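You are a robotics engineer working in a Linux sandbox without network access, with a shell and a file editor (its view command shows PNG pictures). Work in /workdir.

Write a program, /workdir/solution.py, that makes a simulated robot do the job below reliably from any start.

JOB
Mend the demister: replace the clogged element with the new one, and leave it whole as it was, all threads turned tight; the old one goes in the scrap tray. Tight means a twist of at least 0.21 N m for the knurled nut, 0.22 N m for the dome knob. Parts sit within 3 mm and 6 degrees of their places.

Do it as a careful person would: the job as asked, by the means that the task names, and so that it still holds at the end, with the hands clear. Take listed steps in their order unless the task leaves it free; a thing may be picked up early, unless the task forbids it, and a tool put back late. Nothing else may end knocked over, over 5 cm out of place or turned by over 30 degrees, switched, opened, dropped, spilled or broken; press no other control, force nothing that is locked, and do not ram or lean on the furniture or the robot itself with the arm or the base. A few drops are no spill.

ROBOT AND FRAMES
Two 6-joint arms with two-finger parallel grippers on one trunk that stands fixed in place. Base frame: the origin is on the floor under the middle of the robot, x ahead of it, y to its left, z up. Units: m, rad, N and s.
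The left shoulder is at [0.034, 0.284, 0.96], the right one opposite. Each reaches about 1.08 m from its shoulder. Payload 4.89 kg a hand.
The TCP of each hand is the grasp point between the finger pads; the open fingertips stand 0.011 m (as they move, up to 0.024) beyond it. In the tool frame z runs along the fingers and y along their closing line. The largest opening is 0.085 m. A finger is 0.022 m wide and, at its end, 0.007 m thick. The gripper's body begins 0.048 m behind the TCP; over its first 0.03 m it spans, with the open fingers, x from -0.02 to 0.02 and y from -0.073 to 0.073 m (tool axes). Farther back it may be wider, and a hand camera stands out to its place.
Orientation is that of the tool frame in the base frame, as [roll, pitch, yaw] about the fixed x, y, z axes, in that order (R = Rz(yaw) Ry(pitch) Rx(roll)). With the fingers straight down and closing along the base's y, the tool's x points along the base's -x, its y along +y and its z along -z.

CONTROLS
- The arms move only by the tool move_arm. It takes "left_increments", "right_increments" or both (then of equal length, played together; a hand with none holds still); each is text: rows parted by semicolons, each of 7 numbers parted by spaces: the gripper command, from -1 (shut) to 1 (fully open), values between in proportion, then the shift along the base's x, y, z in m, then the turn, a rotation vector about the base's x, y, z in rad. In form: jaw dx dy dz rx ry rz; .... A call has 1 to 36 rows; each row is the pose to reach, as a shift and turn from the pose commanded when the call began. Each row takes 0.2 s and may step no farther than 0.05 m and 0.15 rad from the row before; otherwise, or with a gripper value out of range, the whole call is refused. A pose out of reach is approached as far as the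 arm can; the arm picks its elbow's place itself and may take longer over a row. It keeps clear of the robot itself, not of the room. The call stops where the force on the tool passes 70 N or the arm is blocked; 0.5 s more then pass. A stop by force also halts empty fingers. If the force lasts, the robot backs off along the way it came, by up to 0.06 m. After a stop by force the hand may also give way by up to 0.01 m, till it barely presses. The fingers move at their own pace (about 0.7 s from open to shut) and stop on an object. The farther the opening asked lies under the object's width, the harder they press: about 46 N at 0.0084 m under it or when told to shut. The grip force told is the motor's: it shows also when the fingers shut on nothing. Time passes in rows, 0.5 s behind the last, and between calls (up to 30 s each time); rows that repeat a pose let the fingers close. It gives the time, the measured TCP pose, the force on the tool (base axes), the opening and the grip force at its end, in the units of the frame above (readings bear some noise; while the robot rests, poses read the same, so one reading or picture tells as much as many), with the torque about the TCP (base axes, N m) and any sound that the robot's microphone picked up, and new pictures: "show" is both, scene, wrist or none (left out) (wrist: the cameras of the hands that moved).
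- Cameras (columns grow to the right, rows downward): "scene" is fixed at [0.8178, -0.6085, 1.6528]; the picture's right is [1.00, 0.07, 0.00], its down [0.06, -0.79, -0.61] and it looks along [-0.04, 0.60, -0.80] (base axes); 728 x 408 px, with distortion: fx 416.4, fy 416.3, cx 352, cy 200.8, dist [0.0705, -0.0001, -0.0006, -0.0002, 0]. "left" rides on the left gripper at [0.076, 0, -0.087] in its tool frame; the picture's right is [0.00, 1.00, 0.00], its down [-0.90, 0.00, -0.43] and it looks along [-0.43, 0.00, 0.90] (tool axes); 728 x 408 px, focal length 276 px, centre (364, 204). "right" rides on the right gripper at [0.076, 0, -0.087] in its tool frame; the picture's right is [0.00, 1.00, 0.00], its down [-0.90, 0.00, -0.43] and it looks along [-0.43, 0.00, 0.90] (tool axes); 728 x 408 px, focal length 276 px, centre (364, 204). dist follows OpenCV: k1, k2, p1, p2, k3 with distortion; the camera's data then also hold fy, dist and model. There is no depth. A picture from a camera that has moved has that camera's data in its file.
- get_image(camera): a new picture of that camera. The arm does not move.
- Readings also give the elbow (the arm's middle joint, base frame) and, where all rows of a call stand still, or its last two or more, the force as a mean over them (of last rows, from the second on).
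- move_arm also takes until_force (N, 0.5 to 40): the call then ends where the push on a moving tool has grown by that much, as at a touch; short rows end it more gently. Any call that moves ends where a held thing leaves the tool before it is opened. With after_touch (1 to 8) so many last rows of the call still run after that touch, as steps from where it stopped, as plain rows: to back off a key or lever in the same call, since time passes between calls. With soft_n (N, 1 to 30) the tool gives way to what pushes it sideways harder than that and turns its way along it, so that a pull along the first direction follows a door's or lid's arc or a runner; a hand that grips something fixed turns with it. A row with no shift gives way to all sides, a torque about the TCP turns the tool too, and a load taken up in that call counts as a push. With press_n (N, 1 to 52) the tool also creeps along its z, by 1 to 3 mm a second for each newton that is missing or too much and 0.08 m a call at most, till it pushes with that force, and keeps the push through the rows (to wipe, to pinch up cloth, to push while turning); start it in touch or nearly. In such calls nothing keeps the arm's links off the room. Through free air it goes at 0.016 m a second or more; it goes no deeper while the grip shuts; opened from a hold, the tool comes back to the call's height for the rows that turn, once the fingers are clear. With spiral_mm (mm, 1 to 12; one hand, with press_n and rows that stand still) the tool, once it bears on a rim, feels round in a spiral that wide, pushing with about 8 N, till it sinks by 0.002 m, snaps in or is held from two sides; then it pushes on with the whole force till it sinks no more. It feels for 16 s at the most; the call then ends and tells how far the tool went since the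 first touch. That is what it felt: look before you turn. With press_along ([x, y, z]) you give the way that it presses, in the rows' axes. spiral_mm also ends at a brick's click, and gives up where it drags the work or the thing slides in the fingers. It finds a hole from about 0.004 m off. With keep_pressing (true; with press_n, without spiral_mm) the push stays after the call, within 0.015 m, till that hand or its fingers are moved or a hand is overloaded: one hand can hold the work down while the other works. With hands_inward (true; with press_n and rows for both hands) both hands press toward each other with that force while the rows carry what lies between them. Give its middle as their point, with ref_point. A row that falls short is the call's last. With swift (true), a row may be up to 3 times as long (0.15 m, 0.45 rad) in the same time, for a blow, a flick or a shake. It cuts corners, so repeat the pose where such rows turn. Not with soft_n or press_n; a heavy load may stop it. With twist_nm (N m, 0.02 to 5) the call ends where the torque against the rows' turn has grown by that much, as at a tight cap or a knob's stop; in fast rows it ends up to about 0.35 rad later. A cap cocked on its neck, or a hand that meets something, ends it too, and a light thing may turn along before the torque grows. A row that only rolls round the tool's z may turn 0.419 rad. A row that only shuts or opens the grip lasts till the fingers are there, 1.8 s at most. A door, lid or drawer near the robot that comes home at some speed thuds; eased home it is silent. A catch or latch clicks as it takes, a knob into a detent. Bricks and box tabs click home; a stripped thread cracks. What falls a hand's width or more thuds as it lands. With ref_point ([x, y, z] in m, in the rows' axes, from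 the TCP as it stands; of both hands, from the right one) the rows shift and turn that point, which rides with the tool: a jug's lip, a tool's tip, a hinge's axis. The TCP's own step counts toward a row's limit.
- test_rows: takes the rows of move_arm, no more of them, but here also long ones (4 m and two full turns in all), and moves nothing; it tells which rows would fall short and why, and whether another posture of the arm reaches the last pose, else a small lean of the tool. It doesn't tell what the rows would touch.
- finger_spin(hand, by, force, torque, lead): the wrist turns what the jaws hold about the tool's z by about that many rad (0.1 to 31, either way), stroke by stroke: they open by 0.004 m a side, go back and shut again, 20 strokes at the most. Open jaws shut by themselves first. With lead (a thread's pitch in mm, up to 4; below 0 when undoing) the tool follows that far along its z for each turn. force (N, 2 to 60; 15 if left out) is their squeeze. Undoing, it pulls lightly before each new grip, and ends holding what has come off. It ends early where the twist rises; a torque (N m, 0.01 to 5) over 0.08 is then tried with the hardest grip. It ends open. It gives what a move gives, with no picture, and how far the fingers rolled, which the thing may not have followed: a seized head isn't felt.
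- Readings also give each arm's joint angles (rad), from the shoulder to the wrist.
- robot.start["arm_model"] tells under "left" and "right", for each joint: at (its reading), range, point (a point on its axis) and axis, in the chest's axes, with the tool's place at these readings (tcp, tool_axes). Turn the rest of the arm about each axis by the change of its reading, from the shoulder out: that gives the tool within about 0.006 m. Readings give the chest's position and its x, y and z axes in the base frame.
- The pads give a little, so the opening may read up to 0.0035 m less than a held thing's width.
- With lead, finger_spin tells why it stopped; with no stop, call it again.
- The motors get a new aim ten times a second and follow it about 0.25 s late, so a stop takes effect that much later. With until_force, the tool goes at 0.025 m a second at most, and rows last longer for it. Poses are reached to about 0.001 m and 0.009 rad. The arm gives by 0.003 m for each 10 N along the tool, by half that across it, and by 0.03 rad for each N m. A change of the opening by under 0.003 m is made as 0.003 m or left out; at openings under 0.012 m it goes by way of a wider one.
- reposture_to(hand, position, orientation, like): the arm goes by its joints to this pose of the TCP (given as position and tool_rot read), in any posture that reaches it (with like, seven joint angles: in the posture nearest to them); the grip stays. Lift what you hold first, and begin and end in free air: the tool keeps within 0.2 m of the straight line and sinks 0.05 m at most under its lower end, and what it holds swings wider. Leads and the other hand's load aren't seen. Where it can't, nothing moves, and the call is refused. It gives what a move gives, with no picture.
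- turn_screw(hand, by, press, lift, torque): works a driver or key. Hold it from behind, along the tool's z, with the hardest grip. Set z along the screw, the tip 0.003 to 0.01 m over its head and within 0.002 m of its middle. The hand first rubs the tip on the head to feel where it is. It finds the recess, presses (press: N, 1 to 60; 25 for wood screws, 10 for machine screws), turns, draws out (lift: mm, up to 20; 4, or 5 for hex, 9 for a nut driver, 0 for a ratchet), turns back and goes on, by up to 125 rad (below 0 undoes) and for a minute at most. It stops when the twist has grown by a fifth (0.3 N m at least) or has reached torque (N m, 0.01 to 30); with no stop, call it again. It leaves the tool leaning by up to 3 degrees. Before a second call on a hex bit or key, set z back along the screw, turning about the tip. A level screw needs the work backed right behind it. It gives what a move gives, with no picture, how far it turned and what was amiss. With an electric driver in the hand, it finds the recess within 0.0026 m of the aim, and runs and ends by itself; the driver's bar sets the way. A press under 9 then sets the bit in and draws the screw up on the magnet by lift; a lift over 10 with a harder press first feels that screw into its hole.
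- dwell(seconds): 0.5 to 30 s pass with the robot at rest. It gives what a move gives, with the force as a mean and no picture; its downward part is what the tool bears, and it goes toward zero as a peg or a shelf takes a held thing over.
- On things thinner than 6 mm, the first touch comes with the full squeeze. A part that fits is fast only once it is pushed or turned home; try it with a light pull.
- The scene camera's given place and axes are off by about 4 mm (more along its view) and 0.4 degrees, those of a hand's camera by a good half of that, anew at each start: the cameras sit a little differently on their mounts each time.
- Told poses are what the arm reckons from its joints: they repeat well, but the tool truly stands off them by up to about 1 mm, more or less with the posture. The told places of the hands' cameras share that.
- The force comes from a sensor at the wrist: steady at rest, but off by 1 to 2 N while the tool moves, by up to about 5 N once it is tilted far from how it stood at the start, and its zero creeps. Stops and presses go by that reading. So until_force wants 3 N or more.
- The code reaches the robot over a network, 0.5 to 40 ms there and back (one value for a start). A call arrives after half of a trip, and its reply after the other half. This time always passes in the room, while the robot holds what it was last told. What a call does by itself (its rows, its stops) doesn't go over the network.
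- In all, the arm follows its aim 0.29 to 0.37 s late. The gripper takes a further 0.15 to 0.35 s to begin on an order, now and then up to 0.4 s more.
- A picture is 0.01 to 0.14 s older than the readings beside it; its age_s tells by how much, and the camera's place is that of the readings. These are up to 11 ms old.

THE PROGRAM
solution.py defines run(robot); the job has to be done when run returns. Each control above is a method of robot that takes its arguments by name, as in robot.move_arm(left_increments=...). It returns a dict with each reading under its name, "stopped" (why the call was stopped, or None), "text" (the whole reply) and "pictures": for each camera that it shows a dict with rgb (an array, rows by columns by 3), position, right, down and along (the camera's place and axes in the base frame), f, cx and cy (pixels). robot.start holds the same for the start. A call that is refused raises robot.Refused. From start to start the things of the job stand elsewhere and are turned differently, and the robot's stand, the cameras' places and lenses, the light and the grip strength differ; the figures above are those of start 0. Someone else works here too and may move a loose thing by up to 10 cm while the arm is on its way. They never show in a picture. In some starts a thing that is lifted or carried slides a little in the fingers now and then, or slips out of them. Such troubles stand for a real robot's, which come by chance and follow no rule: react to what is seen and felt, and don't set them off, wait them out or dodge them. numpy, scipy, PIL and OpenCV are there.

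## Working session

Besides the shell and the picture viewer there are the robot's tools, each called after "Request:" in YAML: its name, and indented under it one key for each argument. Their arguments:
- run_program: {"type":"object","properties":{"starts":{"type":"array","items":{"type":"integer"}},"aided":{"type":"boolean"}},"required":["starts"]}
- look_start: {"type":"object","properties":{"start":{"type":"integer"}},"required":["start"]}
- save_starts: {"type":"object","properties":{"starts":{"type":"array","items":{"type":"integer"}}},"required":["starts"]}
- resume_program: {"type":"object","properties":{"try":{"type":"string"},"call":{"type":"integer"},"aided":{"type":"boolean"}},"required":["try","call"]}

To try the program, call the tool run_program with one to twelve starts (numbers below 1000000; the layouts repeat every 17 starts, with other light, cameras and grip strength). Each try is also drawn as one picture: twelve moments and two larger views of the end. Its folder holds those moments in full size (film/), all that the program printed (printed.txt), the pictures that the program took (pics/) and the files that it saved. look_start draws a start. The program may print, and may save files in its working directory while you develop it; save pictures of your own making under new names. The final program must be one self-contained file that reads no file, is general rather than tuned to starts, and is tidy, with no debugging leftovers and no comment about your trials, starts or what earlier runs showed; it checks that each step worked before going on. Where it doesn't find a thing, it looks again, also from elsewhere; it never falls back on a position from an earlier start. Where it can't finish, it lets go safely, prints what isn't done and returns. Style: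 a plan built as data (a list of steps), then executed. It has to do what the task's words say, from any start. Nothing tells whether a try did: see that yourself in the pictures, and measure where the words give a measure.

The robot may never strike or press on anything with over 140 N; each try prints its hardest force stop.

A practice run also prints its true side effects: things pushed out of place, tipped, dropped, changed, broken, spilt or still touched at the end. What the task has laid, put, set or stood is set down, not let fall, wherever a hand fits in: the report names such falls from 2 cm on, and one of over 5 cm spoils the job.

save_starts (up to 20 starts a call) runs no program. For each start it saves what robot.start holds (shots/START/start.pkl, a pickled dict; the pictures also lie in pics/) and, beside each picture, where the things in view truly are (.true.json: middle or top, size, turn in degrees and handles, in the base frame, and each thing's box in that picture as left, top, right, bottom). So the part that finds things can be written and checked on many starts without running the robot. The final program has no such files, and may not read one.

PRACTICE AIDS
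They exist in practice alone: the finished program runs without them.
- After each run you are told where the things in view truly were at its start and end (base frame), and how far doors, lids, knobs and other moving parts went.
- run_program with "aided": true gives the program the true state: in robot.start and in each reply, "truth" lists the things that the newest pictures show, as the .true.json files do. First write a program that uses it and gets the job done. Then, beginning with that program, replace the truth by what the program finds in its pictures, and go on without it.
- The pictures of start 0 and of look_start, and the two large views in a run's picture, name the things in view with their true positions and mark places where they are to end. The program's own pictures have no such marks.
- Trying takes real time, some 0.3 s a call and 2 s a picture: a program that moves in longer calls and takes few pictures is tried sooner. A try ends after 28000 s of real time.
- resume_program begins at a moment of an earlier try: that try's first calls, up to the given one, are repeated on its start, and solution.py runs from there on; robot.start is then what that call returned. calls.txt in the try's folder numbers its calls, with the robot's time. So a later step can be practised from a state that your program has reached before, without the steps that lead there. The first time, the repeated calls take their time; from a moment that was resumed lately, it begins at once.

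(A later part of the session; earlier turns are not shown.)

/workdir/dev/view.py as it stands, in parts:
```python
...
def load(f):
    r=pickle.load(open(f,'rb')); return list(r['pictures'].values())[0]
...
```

View /workdir/pics/m.png

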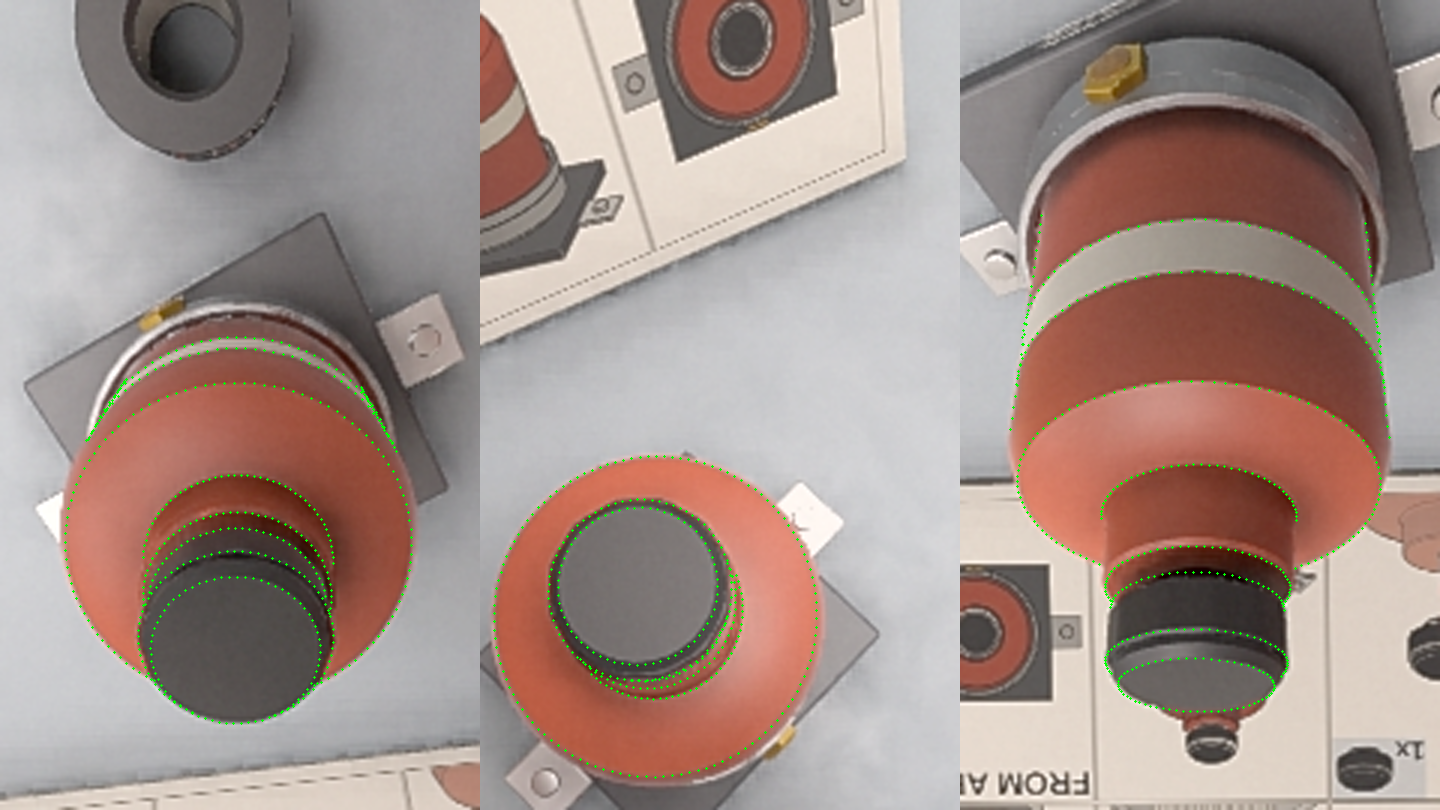

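```bash
cd /workdir; ls; ls src dev runs; cat src/a_head.py src/b_parts.py src/c_vision.py
```

```text
dev
pics
runs
shots
solution.py
src
start0
dev:
base.py
cal.pkl
e1.py
e2.py
e3.py
mont.py
t1.py
t2.py
view.py
vt.py

runs:
002_start2
003_start2
004_start2
005_start2
006_start17
006_start18
006_start20
006_start21
006_start22
006_start23
006_start24
006_start25
006_start26
006_start27
006_start28
006_start30

src:
a_head.py
b_parts.py
c_vision.py
"""Mend the demister: strip it, swap its element, and build it up again.

The right hand does the work; the left one is drawn back out of its way.
All lengths are in m, angles in rad, forces in N, in the robot's base frame.
"""
from dataclasses import dataclass

import cv2
import numpy as np
from scipy import ndimage
from scipy.spatial.transform import Rotation

UP = np.array([0.0, 0.0, 1.0])


class Trouble(Exception):
    """A step could not be done."""


def unit(v):
    return v / np.linalg.norm(v, axis=-1, keepdims=True)


def turn(rotvec):
    return Rotation.from_rotvec(rotvec).as_matrix()


def rotvec_of(matrix):
    return Rotation.from_matrix(matrix).as_rotvec()


def heading(angle):
    return np.array([np.cos(angle), np.sin(angle), 0.0])


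def flat(v):
    return np.asarray(v, float) * [1.0, 1.0, 0.0]


def at_height(point, z):
    return np.array([point[0], point[1], z])


def across(axis):
    """Two unit vectors at right angles to an axis and to each other."""
    first = unit(np.cross(axis, [0.0, 1.0, 0.0] if abs(axis[1]) < 0.9 else [1.0, 0.0, 0.0]))
    return first, np.cross(axis, first)


# ---------------------------------------------------------------- the parts

@dataclass(frozen=True)
class Shape:
    """A turned part. Pairs are (radius, height over its foot)."""
    profile: tuple      # the outer line, from the foot up
    rings: tuple        # circles that show as edges

    @property
    def height(self):
        return self.profile[-1][1]

    @property
    def radius(self):
        return max(r for r, _ in self.profile)

    def radius_at(self, z):
        r, h = np.array(self.profile).T
        return np.interp(z, h + 1e-9 * np.arange(len(h)), r, left=-1.0, right=-1.0)


def stacked(*layers):
    """One shape out of (shape, height of its foot) layers."""
    def lifted(field):
        return tuple((r, h + z) for shape, z in layers for r, h in getattr(shape, field))
    return Shape(lifted("profile"), lifted("rings"))


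DOME = Shape(((0.042, 0.0), (0.042, 0.072), (0.020, 0.082), (0.020, 0.099), (0.019, 0.100)),
             ((0.042, 0.032), (0.042, 0.044), (0.042, 0.072), (0.020, 0.082), (0.0195, 0.0995), (0.004, 0.100)))
KNOB = Shape(((0.010, 0.0), (0.010, 0.003), (0.0177, 0.003), (0.0177, 0.015), (0.017, 0.015), (0.017, 0.018), (0.0155, 0.021)),
             ((0.0177, 0.003), (0.0177, 0.015), (0.0155, 0.021)))
NUT = Shape(((0.0085, 0.0), (0.0085, 0.004), (0.0143, 0.004), (0.0143, 0.015)),
            ((0.0143, 0.004), (0.0143, 0.015), (0.0047, 0.015)))
PLATE = Shape(((0.025, 0.0), (0.025, 0.003), (0.012, 0.003), (0.012, 0.014)),
              ((0.025, 0.003), (0.012, 0.003), (0.012, 0.014), (0.0047, 0.014)))
ELEMENT = Shape(((0.026, 0.0), (0.026, 0.044)),
                ((0.026, 0.0), (0.026, 0.044), (0.014, 0.044)))
CLOSED = stacked((DOME, 0.0), (KNOB, DOME.height))


# ---------------------------------------------------------------- pictures

def tip_reach(width):
    """How far the fingertips stand beyond the TCP at this opening."""
    return np.sqrt(0.0571 ** 2 - (0.0376 - (0.085 - width) / 2) ** 2) - 0.032


class View:
    """A picture with its camera. The mount is the camera's true shift and turn off its told place."""

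    def __init__(self, picture, mount=None, hand=None):
        self.picture = picture
        self.rgb = cv2.GaussianBlur(picture["rgb"].astype(np.float32), (0, 0), 0.6)
        self.size = self.rgb.shape[:2]
        self.hand = hand
        u, _, vt = np.linalg.svd(np.column_stack([picture[k] for k in ("right", "down", "along")]))
        self.told = np.array(picture["position"], float), u @ vt
        self.set_mount(np.zeros(6) if mount is None else mount)

    def set_mount(self, mount):
        self.mount = mount
        self.position, self.axes = self.placed(mount)
        self.blocked = self.gripper_mask()

    def placed(self, mount):
        position, axes = self.told
        return position + axes @ mount[:3], axes @ turn(mount[3:])

    def project(self, points, mount=None):
        position, axes = (self.position, self.axes) if mount is None else self.placed(mount)
        p, lens = (points - position) @ axes, self.picture
        depth = np.maximum(p[..., 2], 1e-3)
        x, y = np.clip(p[..., 0] / depth, -9, 9), np.clip(p[..., 1] / depth, -9, 9)
        if lens.get("dist") is not None:
            k1, k2, p1, p2, k3 = lens["dist"]
            r2 = x * x + y * y
            gain = 1 + r2 * (k1 + r2 * (k2 + r2 * k3))
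            x, y = (x * gain + 2 * p1 * x * y + p2 * (r2 + 2 * x * x),
                    y * gain + 2 * p2 * x * y + p1 * (r2 + 2 * y * y))
        return np.stack([lens["cx"] - 0.5 + lens["f"] * x,
                         lens["cy"] - 0.5 + lens.get("fy", lens["f"]) * y], -1)

    def gripper_mask(self):
        """The pixels that the camera's own gripper covers."""
        mask = np.zeros(self.size, np.uint8)
        if self.hand is not None:
            tcp, axes, width = self.hand
            half, tip = width / 2, tip_reach(width)
            # Each solid is a list of slices: half its depth in x, then y and z, in tool axes.
            finger = [[(0.012, half - 0.0003, tip + 0.001), (0.012, half + 0.009, tip + 0.001),
                       (0.012, half - 0.0003, tip - 0.039), (0.012, half + 0.009, tip - 0.039)],
                      [(0.008, half + 0.004, tip - 0.012), (0.008, half + 0.017, tip - 0.015),
                       (0.015, half + 0.004, tip - 0.04), (0.015, half + 0.03, tip - 0.036)],
                      [(0.02, half - 0.001, tip - 0.04), (0.02, half + 0.032, tip - 0.038),
                       (0.02, 0.006, -0.075), (0.02, half + 0.048, -0.08)]]
            palm = [(0.022, -0.02, -0.046), (0.022, 0.02, -0.046), (0.04, -0.035, -0.08), (0.04, 0.035, -0.08)]
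            for solid in [palm] + finger + [[(x, -y, z) for x, y, z in part] for part in finger]:
                corners = np.array([(s * x, y, z) for x, y, z in solid for s in (-1, 1)])
                pixels = np.round(self.project(tcp + corners @ axes.T)).astype(np.int32)
                cv2.fillConvexPoly(mask, cv2.convexHull(pixels), 1)
        return mask > 0

    def shows(self, pixels, margin=2):
        """Which of these pixels lie in the picture and clear of the gripper."""
        u, v = np.round(pixels[..., 0]).astype(int), np.round(pixels[..., 1]).astype(int)
        rows, columns = self.size
        inside = (u >= margin) & (u < columns - margin) & (v >= margin) & (v < rows - margin)
        return inside & ~self.blocked[np.clip(v, 0, rows - 1), np.clip(u, 0, columns - 1)]

    def read(self, pixels, image=None):
        """The values of the picture, or of an image made from it, at these pixels."""
        image = self.rgb if image is None else image
        where = pixels.reshape(-1, 2).astype(np.float32)
        padded = np.resize(where, (-(-len(where) // 1000), 1000, 2))
        values = cv2.remap(image, padded, None, cv2.INTER_LINEAR, borderMode=cv2.BORDER_REPLICATE)
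        return values.reshape((-1,) + image.shape[2:])[:len(where)].reshape(pixels.shape[:-1] + image.shape[2:])


def hidden(shape, foot, axis, points, eye):
    """Which points a part hides from the eye."""
    steps = np.geomspace(0.001, 0.15, 36)[:, None, None]
    along = points + steps * unit(eye - points) - foot
    z = along @ axis
    off = np.linalg.norm(along - z[..., None] * axis, axis=-1)
    return (off < shape.radius_at(z) - 1e-4).any(0)


def outline(shape, foot, axis, view):
    """Points on the edges that a part shows in a view, their pixels, and the edges' normals there."""
    e1, e2 = across(axis)
    pixel = np.linalg.norm(foot + axis * shape.height - view.position) / view.picture["f"]
    points, tangents = [], []
    for r, z in shape.rings:
        a = np.linspace(0, 2 * np.pi, int(np.clip(2.5 * r / pixel, 24, 120)), endpoint=False)[:, None]
        points.append(foot + z * axis + r * (np.cos(a) * e1 + np.sin(a) * e2))
        tangents.append(np.cos(a) * e2 - np.sin(a) * e1)
    eye = view.position - foot
    eye = eye - (eye @ axis) * axis
    for (r, low), (r_top, high) in zip(shape.profile, shape.profile[1:]):
        if r == r_top and high - low > 0.008 and np.linalg.norm(eye) > 1.3 * r:
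            a = np.arccos(r / np.linalg.norm(eye))
            z = np.linspace(low + 0.002, high - 0.002, int((high - low) / 0.003))[:, None]
            for side in (-a, a):
                points.append(foot + z * axis + r * turn(side * axis) @ unit(eye))
                tangents.append(np.tile(axis, (len(z), 1)))
    points, tangents = np.vstack(points), np.vstack(tangents)
    pixels = view.project(points)
    run = unit(view.project(points + 1e-4 * tangents) - pixels + 1e-12)
    seen = view.shows(pixels, 6) & ~hidden(shape, foot, axis, points, view.position)
    return points[seen], pixels[seen], run[seen] @ [[0.0, 1.0], [-1.0, 0.0]]


def nearest_edges(view, pixels, normals, reach):
    """For each pixel: how far along its normal the best edge lies, and that edge's contrast."""
    offsets = np.arange(-reach - 1.0, reach + 1.01, 0.5)
    line = pixels[:, None] + offsets[:, None] * normals[:, None]
    run = (normals @ [[0.0, -1.0], [1.0, 0.0]])[:, None]
    colour = sum(view.read(line + k * run) for k in (-1.2, 0.0, 1.2)) / 3
    slope = np.linalg.norm(colour[:, 2:] - colour[:, :-2], axis=-1)
    left, middle, right = slope[:, :-2], slope[:, 1:-1], slope[:, 2:]
    offsets = offsets[2:-2]
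    merit = np.sqrt(middle) * np.exp(-0.5 * (offsets / (0.8 * reach)) ** 2)
    merit *= (middle >= left) & (middle >= right) & view.shows(line[:, 2:-2])
    best = np.arange(len(pixels)), merit.argmax(1)
    bend = np.minimum(left[best] - 2 * middle[best] + right[best], -1e-6)
    return offsets[best[1]] + 0.25 * (left[best] - right[best]) / bend, middle[best] * (merit[best] > 0)


@dataclass
class Fit:
    foot: np.ndarray
    axis: np.ndarray
    mount: np.ndarray
    support: float      # the share of the outline that lies on an edge of the picture


def fit(shape, views, foot, axis=UP, shifts=(), turns=(), mount_spread=None, reaches=(4, 3, 2, 1.5, 1.5)):
    """Lay a part's outline on the edges of some views.

    The part may move along `shifts` and turn about its middle by `turns`; their lengths tell how
    much is to be expected. With `mount_spread` the camera's mount is fitted too.
    """
    rows = [np.r_[s, np.zeros(9)] for s in shifts] + [np.r_[np.zeros(3), t, np.zeros(6)] for t in turns]
    if mount_spread is not None:
        rows += [np.r_[np.zeros(6), m] for m in np.diag(mount_spread)]
    freedom, amount = np.array(rows), np.zeros(len(rows))
    foot0, axis0, mount0 = np.array(foot, float), np.array(axis, float), views[0].mount
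    middle = foot0 + axis0 * shape.height * 0.8

    def moved(points, amount):
        x = amount @ freedom
        return middle + x[:3] + (points - middle) @ turn(x[3:6]).T

    def misses(found, amount):
        mount = None if mount_spread is None else mount0 + (amount @ freedom)[6:]
        return np.concatenate([((view.project(moved(points, amount), mount) - edge) * normals).sum(1)
                               for view, points, edge, normals in found])

    support = 0.0
    for reach in reaches:
        found, contrasts = [], []
        for view in views:
            points, pixels, normals = outline(shape, foot, axis, view)
            if len(points) >= 20:
                offset, contrast = nearest_edges(view, pixels, normals, reach)
                x = amount @ freedom
                at_rest = middle + (points - middle - x[:3]) @ turn(x[3:6])
                found.append((view, at_rest, pixels + offset[:, None] * normals, normals))
                contrasts.append(contrast)
        if not found:
            return Fit(np.array(foot, float), axis, mount0, 0.0)
        contrast = np.concatenate(contrasts)
        for _ in range(3):
            miss = misses(found, amount)
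            slope = np.column_stack([(misses(found, amount + 1e-3 * e) - miss) / 1e-3 for e in np.eye(len(amount))])
            weight = contrast ** 2 / (contrast ** 2 + 8.0 ** 2) / (1 + (miss / (0.3 * reach)) ** 2)
            amount = amount - np.linalg.solve(slope.T @ (slope * weight[:, None]) + np.eye(len(amount)),
                                              slope.T @ (weight * miss) + amount)
        x = amount @ freedom
        foot, axis = moved(foot0, amount), turn(x[3:6]) @ axis0
        support = float(np.mean((np.abs(misses(found, amount)) < 0.9) & (contrast > 4.0)))
        if mount_spread is not None:
            for view in views:
                view.set_mount(mount0 + x[6:])
    return Fit(foot, axis, views[0].mount, support)
```

```bash
cd /workdir; cat dev/base.py dev/vt.py dev/t1.py dev/t2.py; cat solution.py | tail -80
```

```text
import numpy as np, cv2, pickle, json, time
from scipy.spatial.transform import Rotation as Rot
np.set_printoptions(precision=4, suppress=True, linewidth=200)
DOWN = np.diag([-1.0, 1.0, -1.0])
def Rz(a): return Rot.from_euler('z', a).as_matrix()
def tool(yaw=0.0, lean=0.0):
    return Rz(yaw) @ Rot.from_euler('y', -lean).as_matrix() @ DOWN
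class H:
    def __init__(s, robot, side='right', jaw=1.0):
        s.r=robot; s.side=side; s.last=robot.start; s.jaw=jaw; s.n=0; s.sync(); s.t0=time.time()
    def sync(s): s.cp=s.p; s.cR=s.R
    @property
    def p(s): return np.array(s.last[s.side+'_position'])
    @property
    def R(s): return Rot.from_euler('xyz', s.last[s.side+'_tool_rot']).as_matrix()
    @property
    def w(s): return s.last[s.side+'_gripper_width']
    @property
    def F(s): return np.array(s.last[s.side+'_wrist_force'])
    @property
    def T(s): return np.array(s.last[s.side+'_torque'])
    @property
    def q6(s): return s.last[s.side+'_joint angles'][6]
    def note(s, tag):
        l=s.last; k=s.side
        print(tag, 'rt %.0f'%(time.time()-s.t0),'t',l['time_s'], 'p',l[k+'_position'],'err',(s.p-s.cp)*1000, 'rpy',l[k+'_tool_rot'],'q6',s.q6, 'F',l[k+'_wrist_force'], 'T',l[k+'_torque'], 'w',l[k+'_gripper_width'], 'g',l[k+'_finger_force'], flush=True)
        extra=[x for x in l['text'].split('\n') if not x.startswith(('left_','right_','time_s','chest','right joints'))]
        if extra: print('      TEXT', extra)
    def rows(s, rows, **kw):
        txt='; '.join(' '.join('%.5f'%v for v in r) for r in rows)
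        s.last=s.r.move_arm(**{s.side+'_increments':txt}, **kw)
        if s.last['stopped'] or 'press_n' in kw or 'soft_n' in kw: s.sync()
        else:
            s.cp=s.cp+rows[-1][1:4]; s.cR=Rot.from_rotvec(rows[-1][4:7]).as_matrix()@s.cR
        return s.last
    def go(s, p=None, R=None, jaw=None, step=0.04, hold=0, **kw):
        if jaw is not None: s.jaw=jaw
        d=np.zeros(3) if p is None else np.asarray(p,float)-s.cp
        rv=np.zeros(3) if R is None else Rot.from_matrix(R@s.cR.T).as_rotvec()
        n=max(1,int(np.ceil(max(np.linalg.norm(d)/step, np.linalg.norm(rv)/0.13))))
        n=min(n,36-hold)
        rows=[[s.jaw,*(d*i/n),*(rv*i/n)] for i in range(1,n+1)]
        rows+= [rows[-1]]*hold
        return s.rows(rows, **kw)
    def roll(s, a, dz=0.0, rate=0.4, hold=0, **kw):
        n=int(np.ceil(abs(a)/rate)); ax=s.cR[:,2]
        rows=[[s.jaw,*(ax*dz*i/n),*(ax*a*i/n)] for i in range(1,n+1)]
        rows+= [rows[-1]]*hold
        return s.rows(rows, **kw)
    def grip(s, width):
        s.jaw=float(np.clip(width/0.085*2-1,-1,1))
        return s.rows([[s.jaw,0,0,0,0,0,0]])
    def pic(s, name, cam=None):
        cam=cam or s.side
        r=s.r.get_image(camera=cam)
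        r['p']=s.p; r['R']=s.R; r['w']=s.w
        pickle.dump(r, open(name+'.pkl','wb'))
        return r
    def truth(s, r=None):
        r=r or s.last
        return {t['name']:t for t in r.get('truth',[])}
    def spin(s, **kw):
        s.last=s.r.finger_spin(hand=s.side, **kw); s.sync(); return s.last
    def dwell(s,t=0.5):
        s.last=s.r.dwell(seconds=t); return s.last
def show(h,name,what=(),cam=None):
    r=h.pic(name,cam)
    for n,t in h.truth(r).items():
        if n in what: print('    ',n,t.get('centre'),t.get('yaw'),t.get('tilt'),t.get('foot_top_z'))
import sys,pickle,glob,json,os,time
import numpy as np, cv2
np.set_printoptions(precision=4,suppress=True,linewidth=200)
for f in sorted(glob.glob('/workdir/src/*.py')): exec(compile(open(f).read(),f,'exec'))
def loadv(f,mount=None):
    r=pickle.load(open(f,'rb')); name,p=list(r['pictures'].items())[0]
    hand=(r['p'],r['R'],r['w']) if name!='scene' and 'p' in r else None
    v=View(p,mount,hand); v.truth={t['name']:t for t in r.get('truth',[])}; return v
def draw(v,items=(),box=None,k=1,mask=False,gamma=0.75):
    l,t,r,b=box or (0,0,728,408)
    im=v.picture['rgb'][:,:,::-1].copy()
    im=(255*(im/255.)**gamma).astype(np.uint8)
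    if mask: im[v.blocked,2]=np.clip(im[v.blocked,2].astype(int)+70,0,255)
    im=cv2.resize(im[t:b,l:r],None,fx=k,fy=k,interpolation=cv2.INTER_CUBIC)
    for shape,foot,axis in items:
        for p in (outline(shape,np.array(foot),np.array(axis),v)[1]+0.5-[l,t])*k: cv2.circle(im,(int(p[0]),int(p[1])),1 if k>2 else 0,(0,255,0),-1)
    return im
def grid(ims,cols,out='/workdir/pics/m.png'):
    ims=list(ims)
    while len(ims)%cols: ims.append(np.zeros_like(ims[0]))
    cv2.imwrite(out,np.vstack([np.hstack(ims[i:i+cols]) for i in range(0,len(ims),cols)]))
exec(open('/workdir/dev/vt.py').read())
MS=np.array([.003]*3+[.005]*3)
out={}
for d in sorted(glob.glob('runs/006_*')):
    vs=[loadv(f'{d}/k{i}.pkl') for i in range(5)]
    c=np.array(vs[0].truth['filter dome']['centre']); foot=c-[0,0,0.05]
    t=time.time()
    F=fit(CLOSED,vs,foot,shifts=np.eye(3)*0.01,mount_spread=MS,reaches=(10,8,6,4,3,2,2,1.5,1.5))
    print(d,(F.foot-foot)*1000,F.mount*1000,'%.2f'%F.support,'%.1fs'%(time.time()-t))
    out[d]=(F.foot,F.mount)
    if d.endswith('24'): grid([draw(v,[(CLOSED,F.foot,UP)],(250,0,480,280),2,True) for v in vs],3); grid([draw(vs[0],mask=True),draw(loadv('runs/005_start2/p1.pkl',np.array([.003,0,0,0,0,0])),mask=True)],1,'pics/m2.png')
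pickle.dump(out,open('dev/cal.pkl','wb'))
exec(open('/workdir/dev/vt.py').read())
from scipy.optimize import least_squares
MS=np.array([.003]*3+[.005]*3)
rings=[(0.0422,0.040),(0.0422,0.052),(0.0395,0.078),(0.020,0.083),(0.0195,0.0995),(0.0177,0.1035),(0.0177,0.115),(0.0155,0.121),(0.042,0.070)]
def mk(rings):
    return Shape(((0.042,0),(0.042,rings[8][1]),rings[2],rings[3],(0.02,0.099),(0.019,0.1),(0.01,0.1),(0.01,rings[5][1]),rings[5],rings[6],(0.017,0.115),(0.017,0.118),rings[7]),tuple(rings))
D=[]
for d in sorted(glob.glob('runs/006_*')):
    vs=[loadv(f'{d}/k{i}.pkl') for i in range(5)]
    c=np.array(vs[0].truth['filter dome']['centre']); D.append([vs,c-[0,0,0.05],c-[0,0,0.05]])
for it in range(7):
    S=mk(rings); S=Shape(S.profile,S.rings[:8])
    obs=[]
    for e in D:
        vs=e[0]
        for v in vs: v.set_mount(np.zeros(6))
        F=fit(S,vs,e[2],shifts=np.eye(3)*0.01,mount_spread=MS,reaches=(10,8,6,4,3,2,2,1.5,1.5)); e[1]=F.foot; e.append(F)
        for v in vs:
            for k,rg in enumerate(rings[:8]):
                s1=Shape(S.profile,(rg,))
                P,px,n=outline(s1,F.foot,UP,v)
                m=np.abs(P[:,2]-F.foot[2]-rg[1])<1e-7
                if m.sum()<3: continue
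                P,px,n=P[m],px[m],n[m]
                o,c=nearest_edges(v,px,n,3 if it<3 else 2)
                rad=unit(flat(P-F.foot))
                Jr=((v.project(P+1e-4*rad)-px)*n).sum(1)/1e-4; Jz=((v.project(P+1e-4*UP)-px)*n).sum(1)/1e-4
                obs.append(np.c_[np.full(len(o),k),Jr,Jz,o,c])
    O=np.vstack(obs)
    for k in range(8):
        o=O[O[:,0]==k]; w=o[:,4]**2/(o[:,4]**2+64); x=np.zeros(2)
        for _ in range(10):
            r=o[:,3]-o[:,1:3]@x; ww=w/(1+(r/0.6)**2)
            x=np.linalg.solve(o[:,1:3].T@(o[:,1:3]*ww[:,None])+np.eye(2)*1e6,o[:,1:3].T@(ww*o[:,3]))
        if k==7: x[1]=0
        rings[k]=(rings[k][0]+x[0],rings[k][1]+x[1])
        if it==6: print(k,np.array(rings[k])*1000,'n',len(o),'med|r| %.2f'%np.median(abs(r)),'contrast %.0f'%np.median(o[:,4]))
    print(it,np.mean([e[-1].mount for e in D],0)*1000,np.mean([e[-1].support for e in D]))
for e in D: print((e[-1].foot-e[2])*1000,e[-1].mount*1000,e[-1].support)
e=D[6]; grid([draw(v,[(S,e[1],UP)],(280,10,440,280),3,True) for v in (e[0][1],e[0][3],e[0][4])],3)
def tool(yaw=0.0, lean=0.0):
    return Rz(yaw) @ Rot.from_euler('y', -lean).as_matrix() @ DOWN
class H:
    def __init__(s, robot, side='right', jaw=1.0):
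        s.r=robot; s.side=side; s.last=robot.start; s.jaw=jaw; s.n=0; s.sync(); s.t0=time.time()
    def sync(s): s.cp=s.p; s.cR=s.R
    @property
    def p(s): return np.array(s.last[s.side+'_position'])
    @property
    def R(s): return Rot.from_euler('xyz', s.last[s.side+'_tool_rot']).as_matrix()
    @property
    def w(s): return s.last[s.side+'_gripper_width']
    @property
    def F(s): return np.array(s.last[s.side+'_wrist_force'])
    @property
    def T(s): return np.array(s.last[s.side+'_torque'])
    @property
    def q6(s): return s.last[s.side+'_joint angles'][6]
    def note(s, tag):
        l=s.last; k=s.side
        print(tag, 'rt %.0f'%(time.time()-s.t0),'t',l['time_s'], 'p',l[k+'_position'],'err',(s.p-s.cp)*1000, 'rpy',l[k+'_tool_rot'],'q6',s.q6, 'F',l[k+'_wrist_force'], 'T',l[k+'_torque'], 'w',l[k+'_gripper_width'], 'g',l[k+'_finger_force'], flush=True)
        extra=[x for x in l['text'].split('\n') if not x.startswith(('left_','right_','time_s','chest','right joints'))]
        if extra: print('      TEXT', extra)
    def rows(s, rows, **kw):
        txt='; '.join(' '.join('%.5f'%v for v in r) for r in rows)
        s.last=s.r.move_arm(**{s.side+'_increments':txt}, **kw)
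        if s.last['stopped'] or 'press_n' in kw or 'soft_n' in kw: s.sync()
        else:
            s.cp=s.cp+rows[-1][1:4]; s.cR=Rot.from_rotvec(rows[-1][4:7]).as_matrix()@s.cR
        return s.last
    def go(s, p=None, R=None, jaw=None, step=0.04, hold=0, **kw):
        if jaw is not None: s.jaw=jaw
        d=np.zeros(3) if p is None else np.asarray(p,float)-s.cp
        rv=np.zeros(3) if R is None else Rot.from_matrix(R@s.cR.T).as_rotvec()
        n=max(1,int(np.ceil(max(np.linalg.norm(d)/step, np.linalg.norm(rv)/0.13))))
        n=min(n,36-hold)
        rows=[[s.jaw,*(d*i/n),*(rv*i/n)] for i in range(1,n+1)]
        rows+= [rows[-1]]*hold
        return s.rows(rows, **kw)
    def roll(s, a, dz=0.0, rate=0.4, hold=0, **kw):
        n=int(np.ceil(abs(a)/rate)); ax=s.cR[:,2]
        rows=[[s.jaw,*(ax*dz*i/n),*(ax*a*i/n)] for i in range(1,n+1)]
        rows+= [rows[-1]]*hold
        return s.rows(rows, **kw)
    def grip(s, width):
        s.jaw=float(np.clip(width/0.085*2-1,-1,1))
        return s.rows([[s.jaw,0,0,0,0,0,0]])
    def pic(s, name, cam=None):
        cam=cam or s.side
        r=s.r.get_image(camera=cam)
        r['p']=s.p; r['R']=s.R; r['w']=s.w
        pickle.dump(r, open(name+'.pkl','wb'))
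        return r
    def truth(s, r=None):
        r=r or s.last
        return {t['name']:t for t in r.get('truth',[])}
    def spin(s, **kw):
        s.last=s.r.finger_spin(hand=s.side, **kw); s.sync(); return s.last
    def dwell(s,t=0.5):
        s.last=s.r.dwell(seconds=t); return s.last
def show(h,name,what=(),cam=None):
    r=h.pic(name,cam)
    for n,t in h.truth(r).items():
        if n in what: print('    ',n,t.get('centre'),t.get('yaw'),t.get('tilt'),t.get('foot_top_z'))
def run(robot):
    h=H(robot); L=H(robot,'left')
    T=h.truth(robot.start)
    D=np.array(T['dome knob']['centre'][:2])
    b=np.array([0.06,0.42]); d=L.p[:2]-b; d=d/np.linalg.norm(d)
    L.go([*(b+0.37*d),1.2]); L.note('left')
    d=D-[0.06,-0.42]; phi=np.arctan2(d[1],d[0]); u=d/np.linalg.norm(d); v=np.array([-u[1],u[0]])
    h.go([*(D-0.08*u),1.10],tool(phi),hold=1); h.note('o0'); h.pic('o0'); h.pic('s0','scene')
    h.go([*(D-0.03*u+0.05*v),1.08],tool(phi+1.3),hold=1); h.note('o1'); h.pic('o1')
    h.go([*(D+0.0*u-0.15*v),1.08],tool(phi-1.2),hold=1); h.note('o2'); h.pic('o2')
    h.go([*D,0.93],tool(phi-2.2),hold=2); h.note('k0'); h.pic('k0')
    h.roll(-2.1,hold=1); h.note('k1'); h.pic('k1')
    h.roll(-2.1,hold=1); h.note('k2'); h.pic('k2')
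    h.go([*(D-0.04*u),0.93],tool(phi+np.pi-0.4,-0.6),hold=2); h.note('k3'); h.pic('k3')
    h.go([*(D-0.04*u),0.95],tool(phi+1.0,0),hold=0)
    h.go([*(D-0.04*u),0.92],tool(phi,0.65),hold=2); h.note('k4'); h.pic('k4')
```

View /workdir/start0/pics/000_scene.png

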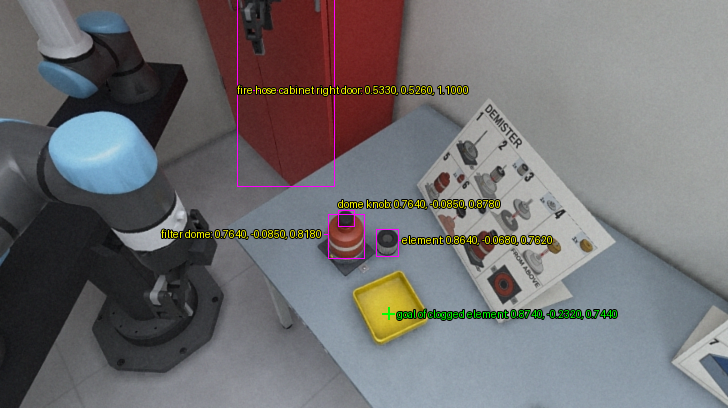

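```bash
cd /workdir; cat dev/mont.py; python dev/mont.py pics/m.png 3 $(for s in 17 18 20 21 22 23 24 25 26 27 28 30; do echo runs/006_start$s/o0.pkl; done); python - <<'E'
import pickle
r=pickle.load(open('/workdir/shots/0/start.pkl','rb'))
print(r.keys()); print(r['text']); 
import json
print(json.dumps(r['arm_model']['right'],default=lambda o:o.tolist()))
print({k:(v if k!='rgb' else None) for k,v in r['pictures']['scene'].items()})
E
cat shots/0/pics/*scene*.true.json | head -c 3000
```

```text
import sys,cv2,numpy as np,pickle
out=sys.argv[1]; cols=int(sys.argv[2]); ims=[]
for f in sys.argv[3:]:
    if f.endswith('.pkl'):
        r=pickle.load(open(f,'rb')); im=list(r['pictures'].values())[0]['rgb'][:,:,::-1].copy()
    else: im=cv2.imread(f)
    cv2.putText(im,f.split('/')[-1],(5,18),0,0.6,(0,255,0),2); ims.append(im)
while len(ims)%cols: ims.append(np.zeros_like(ims[0]))
cv2.imwrite(out,np.vstack([np.hstack(ims[i:i+cols]) for i in range(0,len(ims),cols)]))
dict_keys(['stopped', 'text', 'time_s', 'left_position', 'left_tool_rot', 'left_wrist_force', 'left_torque', 'left_gripper_width', 'left_finger_force', 'left_joint angles', 'left_elbow', 'right_position', 'right_tool_rot', 'right_wrist_force', 'right_torque', 'right_gripper_width', 'right_finger_force', 'right_joint angles', 'right_elbow', 'chest position', 'chest axes', 'pictures', 'arm_model'])
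time_s: 0.0
left_position: [0.5699, 0.1869, 1.1467]
left_tool_rot: [3.141, 0.0, -3.141]
left_wrist_force: [0.0, 0.0, 0.0]
left_torque: [0.0, 0.0, 0.0]
left_gripper_width: 0.0851
left_finger_force: 0.0
left_joint angles: [0.187, 0.124, 0.0, 1.429, 1.553, 1.571, 0.187]
left_elbow: [0.1101, 0.4029, 1.3821]
right_position: [0.5624, -0.3491, 1.0788]
right_tool_rot: [3.14, 0.001, -3.141]
right_wrist_force: [0.0, 0.0, 0.0]
right_torque: [0.0, 0.0, 0.0]
right_gripper_width: 0.0851
right_finger_force: 0.1
right_joint angles: [-0.127, 0.005, 0.0, 1.73, 1.737, 1.569, -0.127]
right_elbow: [0.0629, -0.413, 1.3849]
chest position: [0.0001, -0.0001, 0.96]
chest axes: [[1.0, -0.0002, 0.0], [0.0002, 1.0, 0.0], [0.0, 0.0, 1.0]]
{"at": [-0.12723, 0.00593, 0.0, 1.72962, 1.7366, 1.5694, -0.12758], "range": [[-2.96706, 2.96706], [-1.65806, 1.95477], [0.0, 0.0], [0.03491, 2.86234], [-1.15192, 4.76475], [-2.96706, 2.96706], [-3.05433, 3.05433]], "point": [[0.06, -0.42, 0.0], [0.0775, -0.2831, 0.0], [0.0775, -0.2831, 0.0], [0.0634, -0.4134, 0.425], [0.4469, -0.4624, 0.3608], [0.463, -0.3364, 0.3608], [0.5624, -0.349, 0.2609]], "axis": [[0.0, 0.0, 1.0], [0.1268, 0.9919, 0.0], [0.0, 0.0, 0.0], [0.1268, 0.9919, 0.0], [-0.1268, -0.9919, 0.0], [-0.9919, 0.1268, -0.0011], [0.0013, 0.0012, -1.0]], "slides": [false, false, false, false, false, false, false], "tcp": [0.5625, -0.3488, 0.1188], "tool_axes": [[-1.0, -0.0005, -0.0013], [-0.0005, 1.0, 0.0012], [0.0013, 0.0012, -1.0]]}
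{'position': array([ 0.8178, -0.6085,  1.6528]), 'right': array([0.9973, 0.0734, 0.    ]), 'down': array([ 0.0584, -0.7931, -0.6063]), 'along': array([-0.0445,  0.6047, -0.7952]), 'f': 416.4, 'cx': 352.0, 'cy': 200.8, 'fy': 416.3, 'dist': array([ 0.0705, -0.0001, -0.0006, -0.0002,  0.    ]), 'model': 'radial', 'age_s': 0.089, 'rgb': None}
{"time_s": 0.0, "things": [{"name": "element", "centre": [0.864, -0.068, 0.762], "size": [0.052, 0.052, 0.044], "yaw": 41.0, "tilt": 0, "foot_top_z": [0.74, 0.784], "box": [376, 229, 398, 256]}, {"name": "filter dome", "centre": [0.764, -0.085, 0.818], "size": [0.084, 0.084, 0.1], "yaw": -45.0, "tilt": 0, "foot_top_z": [0.768, 0.868], "box": [328, 214, 364, 258]}, {"name": "dome knob", "centre": [0.764, -0.085, 0.878], "size": [0.036, 0.036, 0.021], "yaw": -45.0, "tilt": 0, "foot_top_z": [0.868, 0.889], "box": [338, 210, 354, 226]}, {"name": "scrap tray", "top": [0.874, -0.232, 0.744], "size": [0.116, 0.116], "yaw": -60.0}, {"name": "fire hose cabinet right door", "centre": [0.533, 0.526, 1.1], "handles": [[0.388, 0.613, 1.0]], "moves": "turns", "axis": [0.0, 0.0, 1.0], "pivot": [0.667, 0.38, 0.0], "now": 0.0, "shut_open": [0.0, 100.0], "box": [237, -9, 334, 186]}]}
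```

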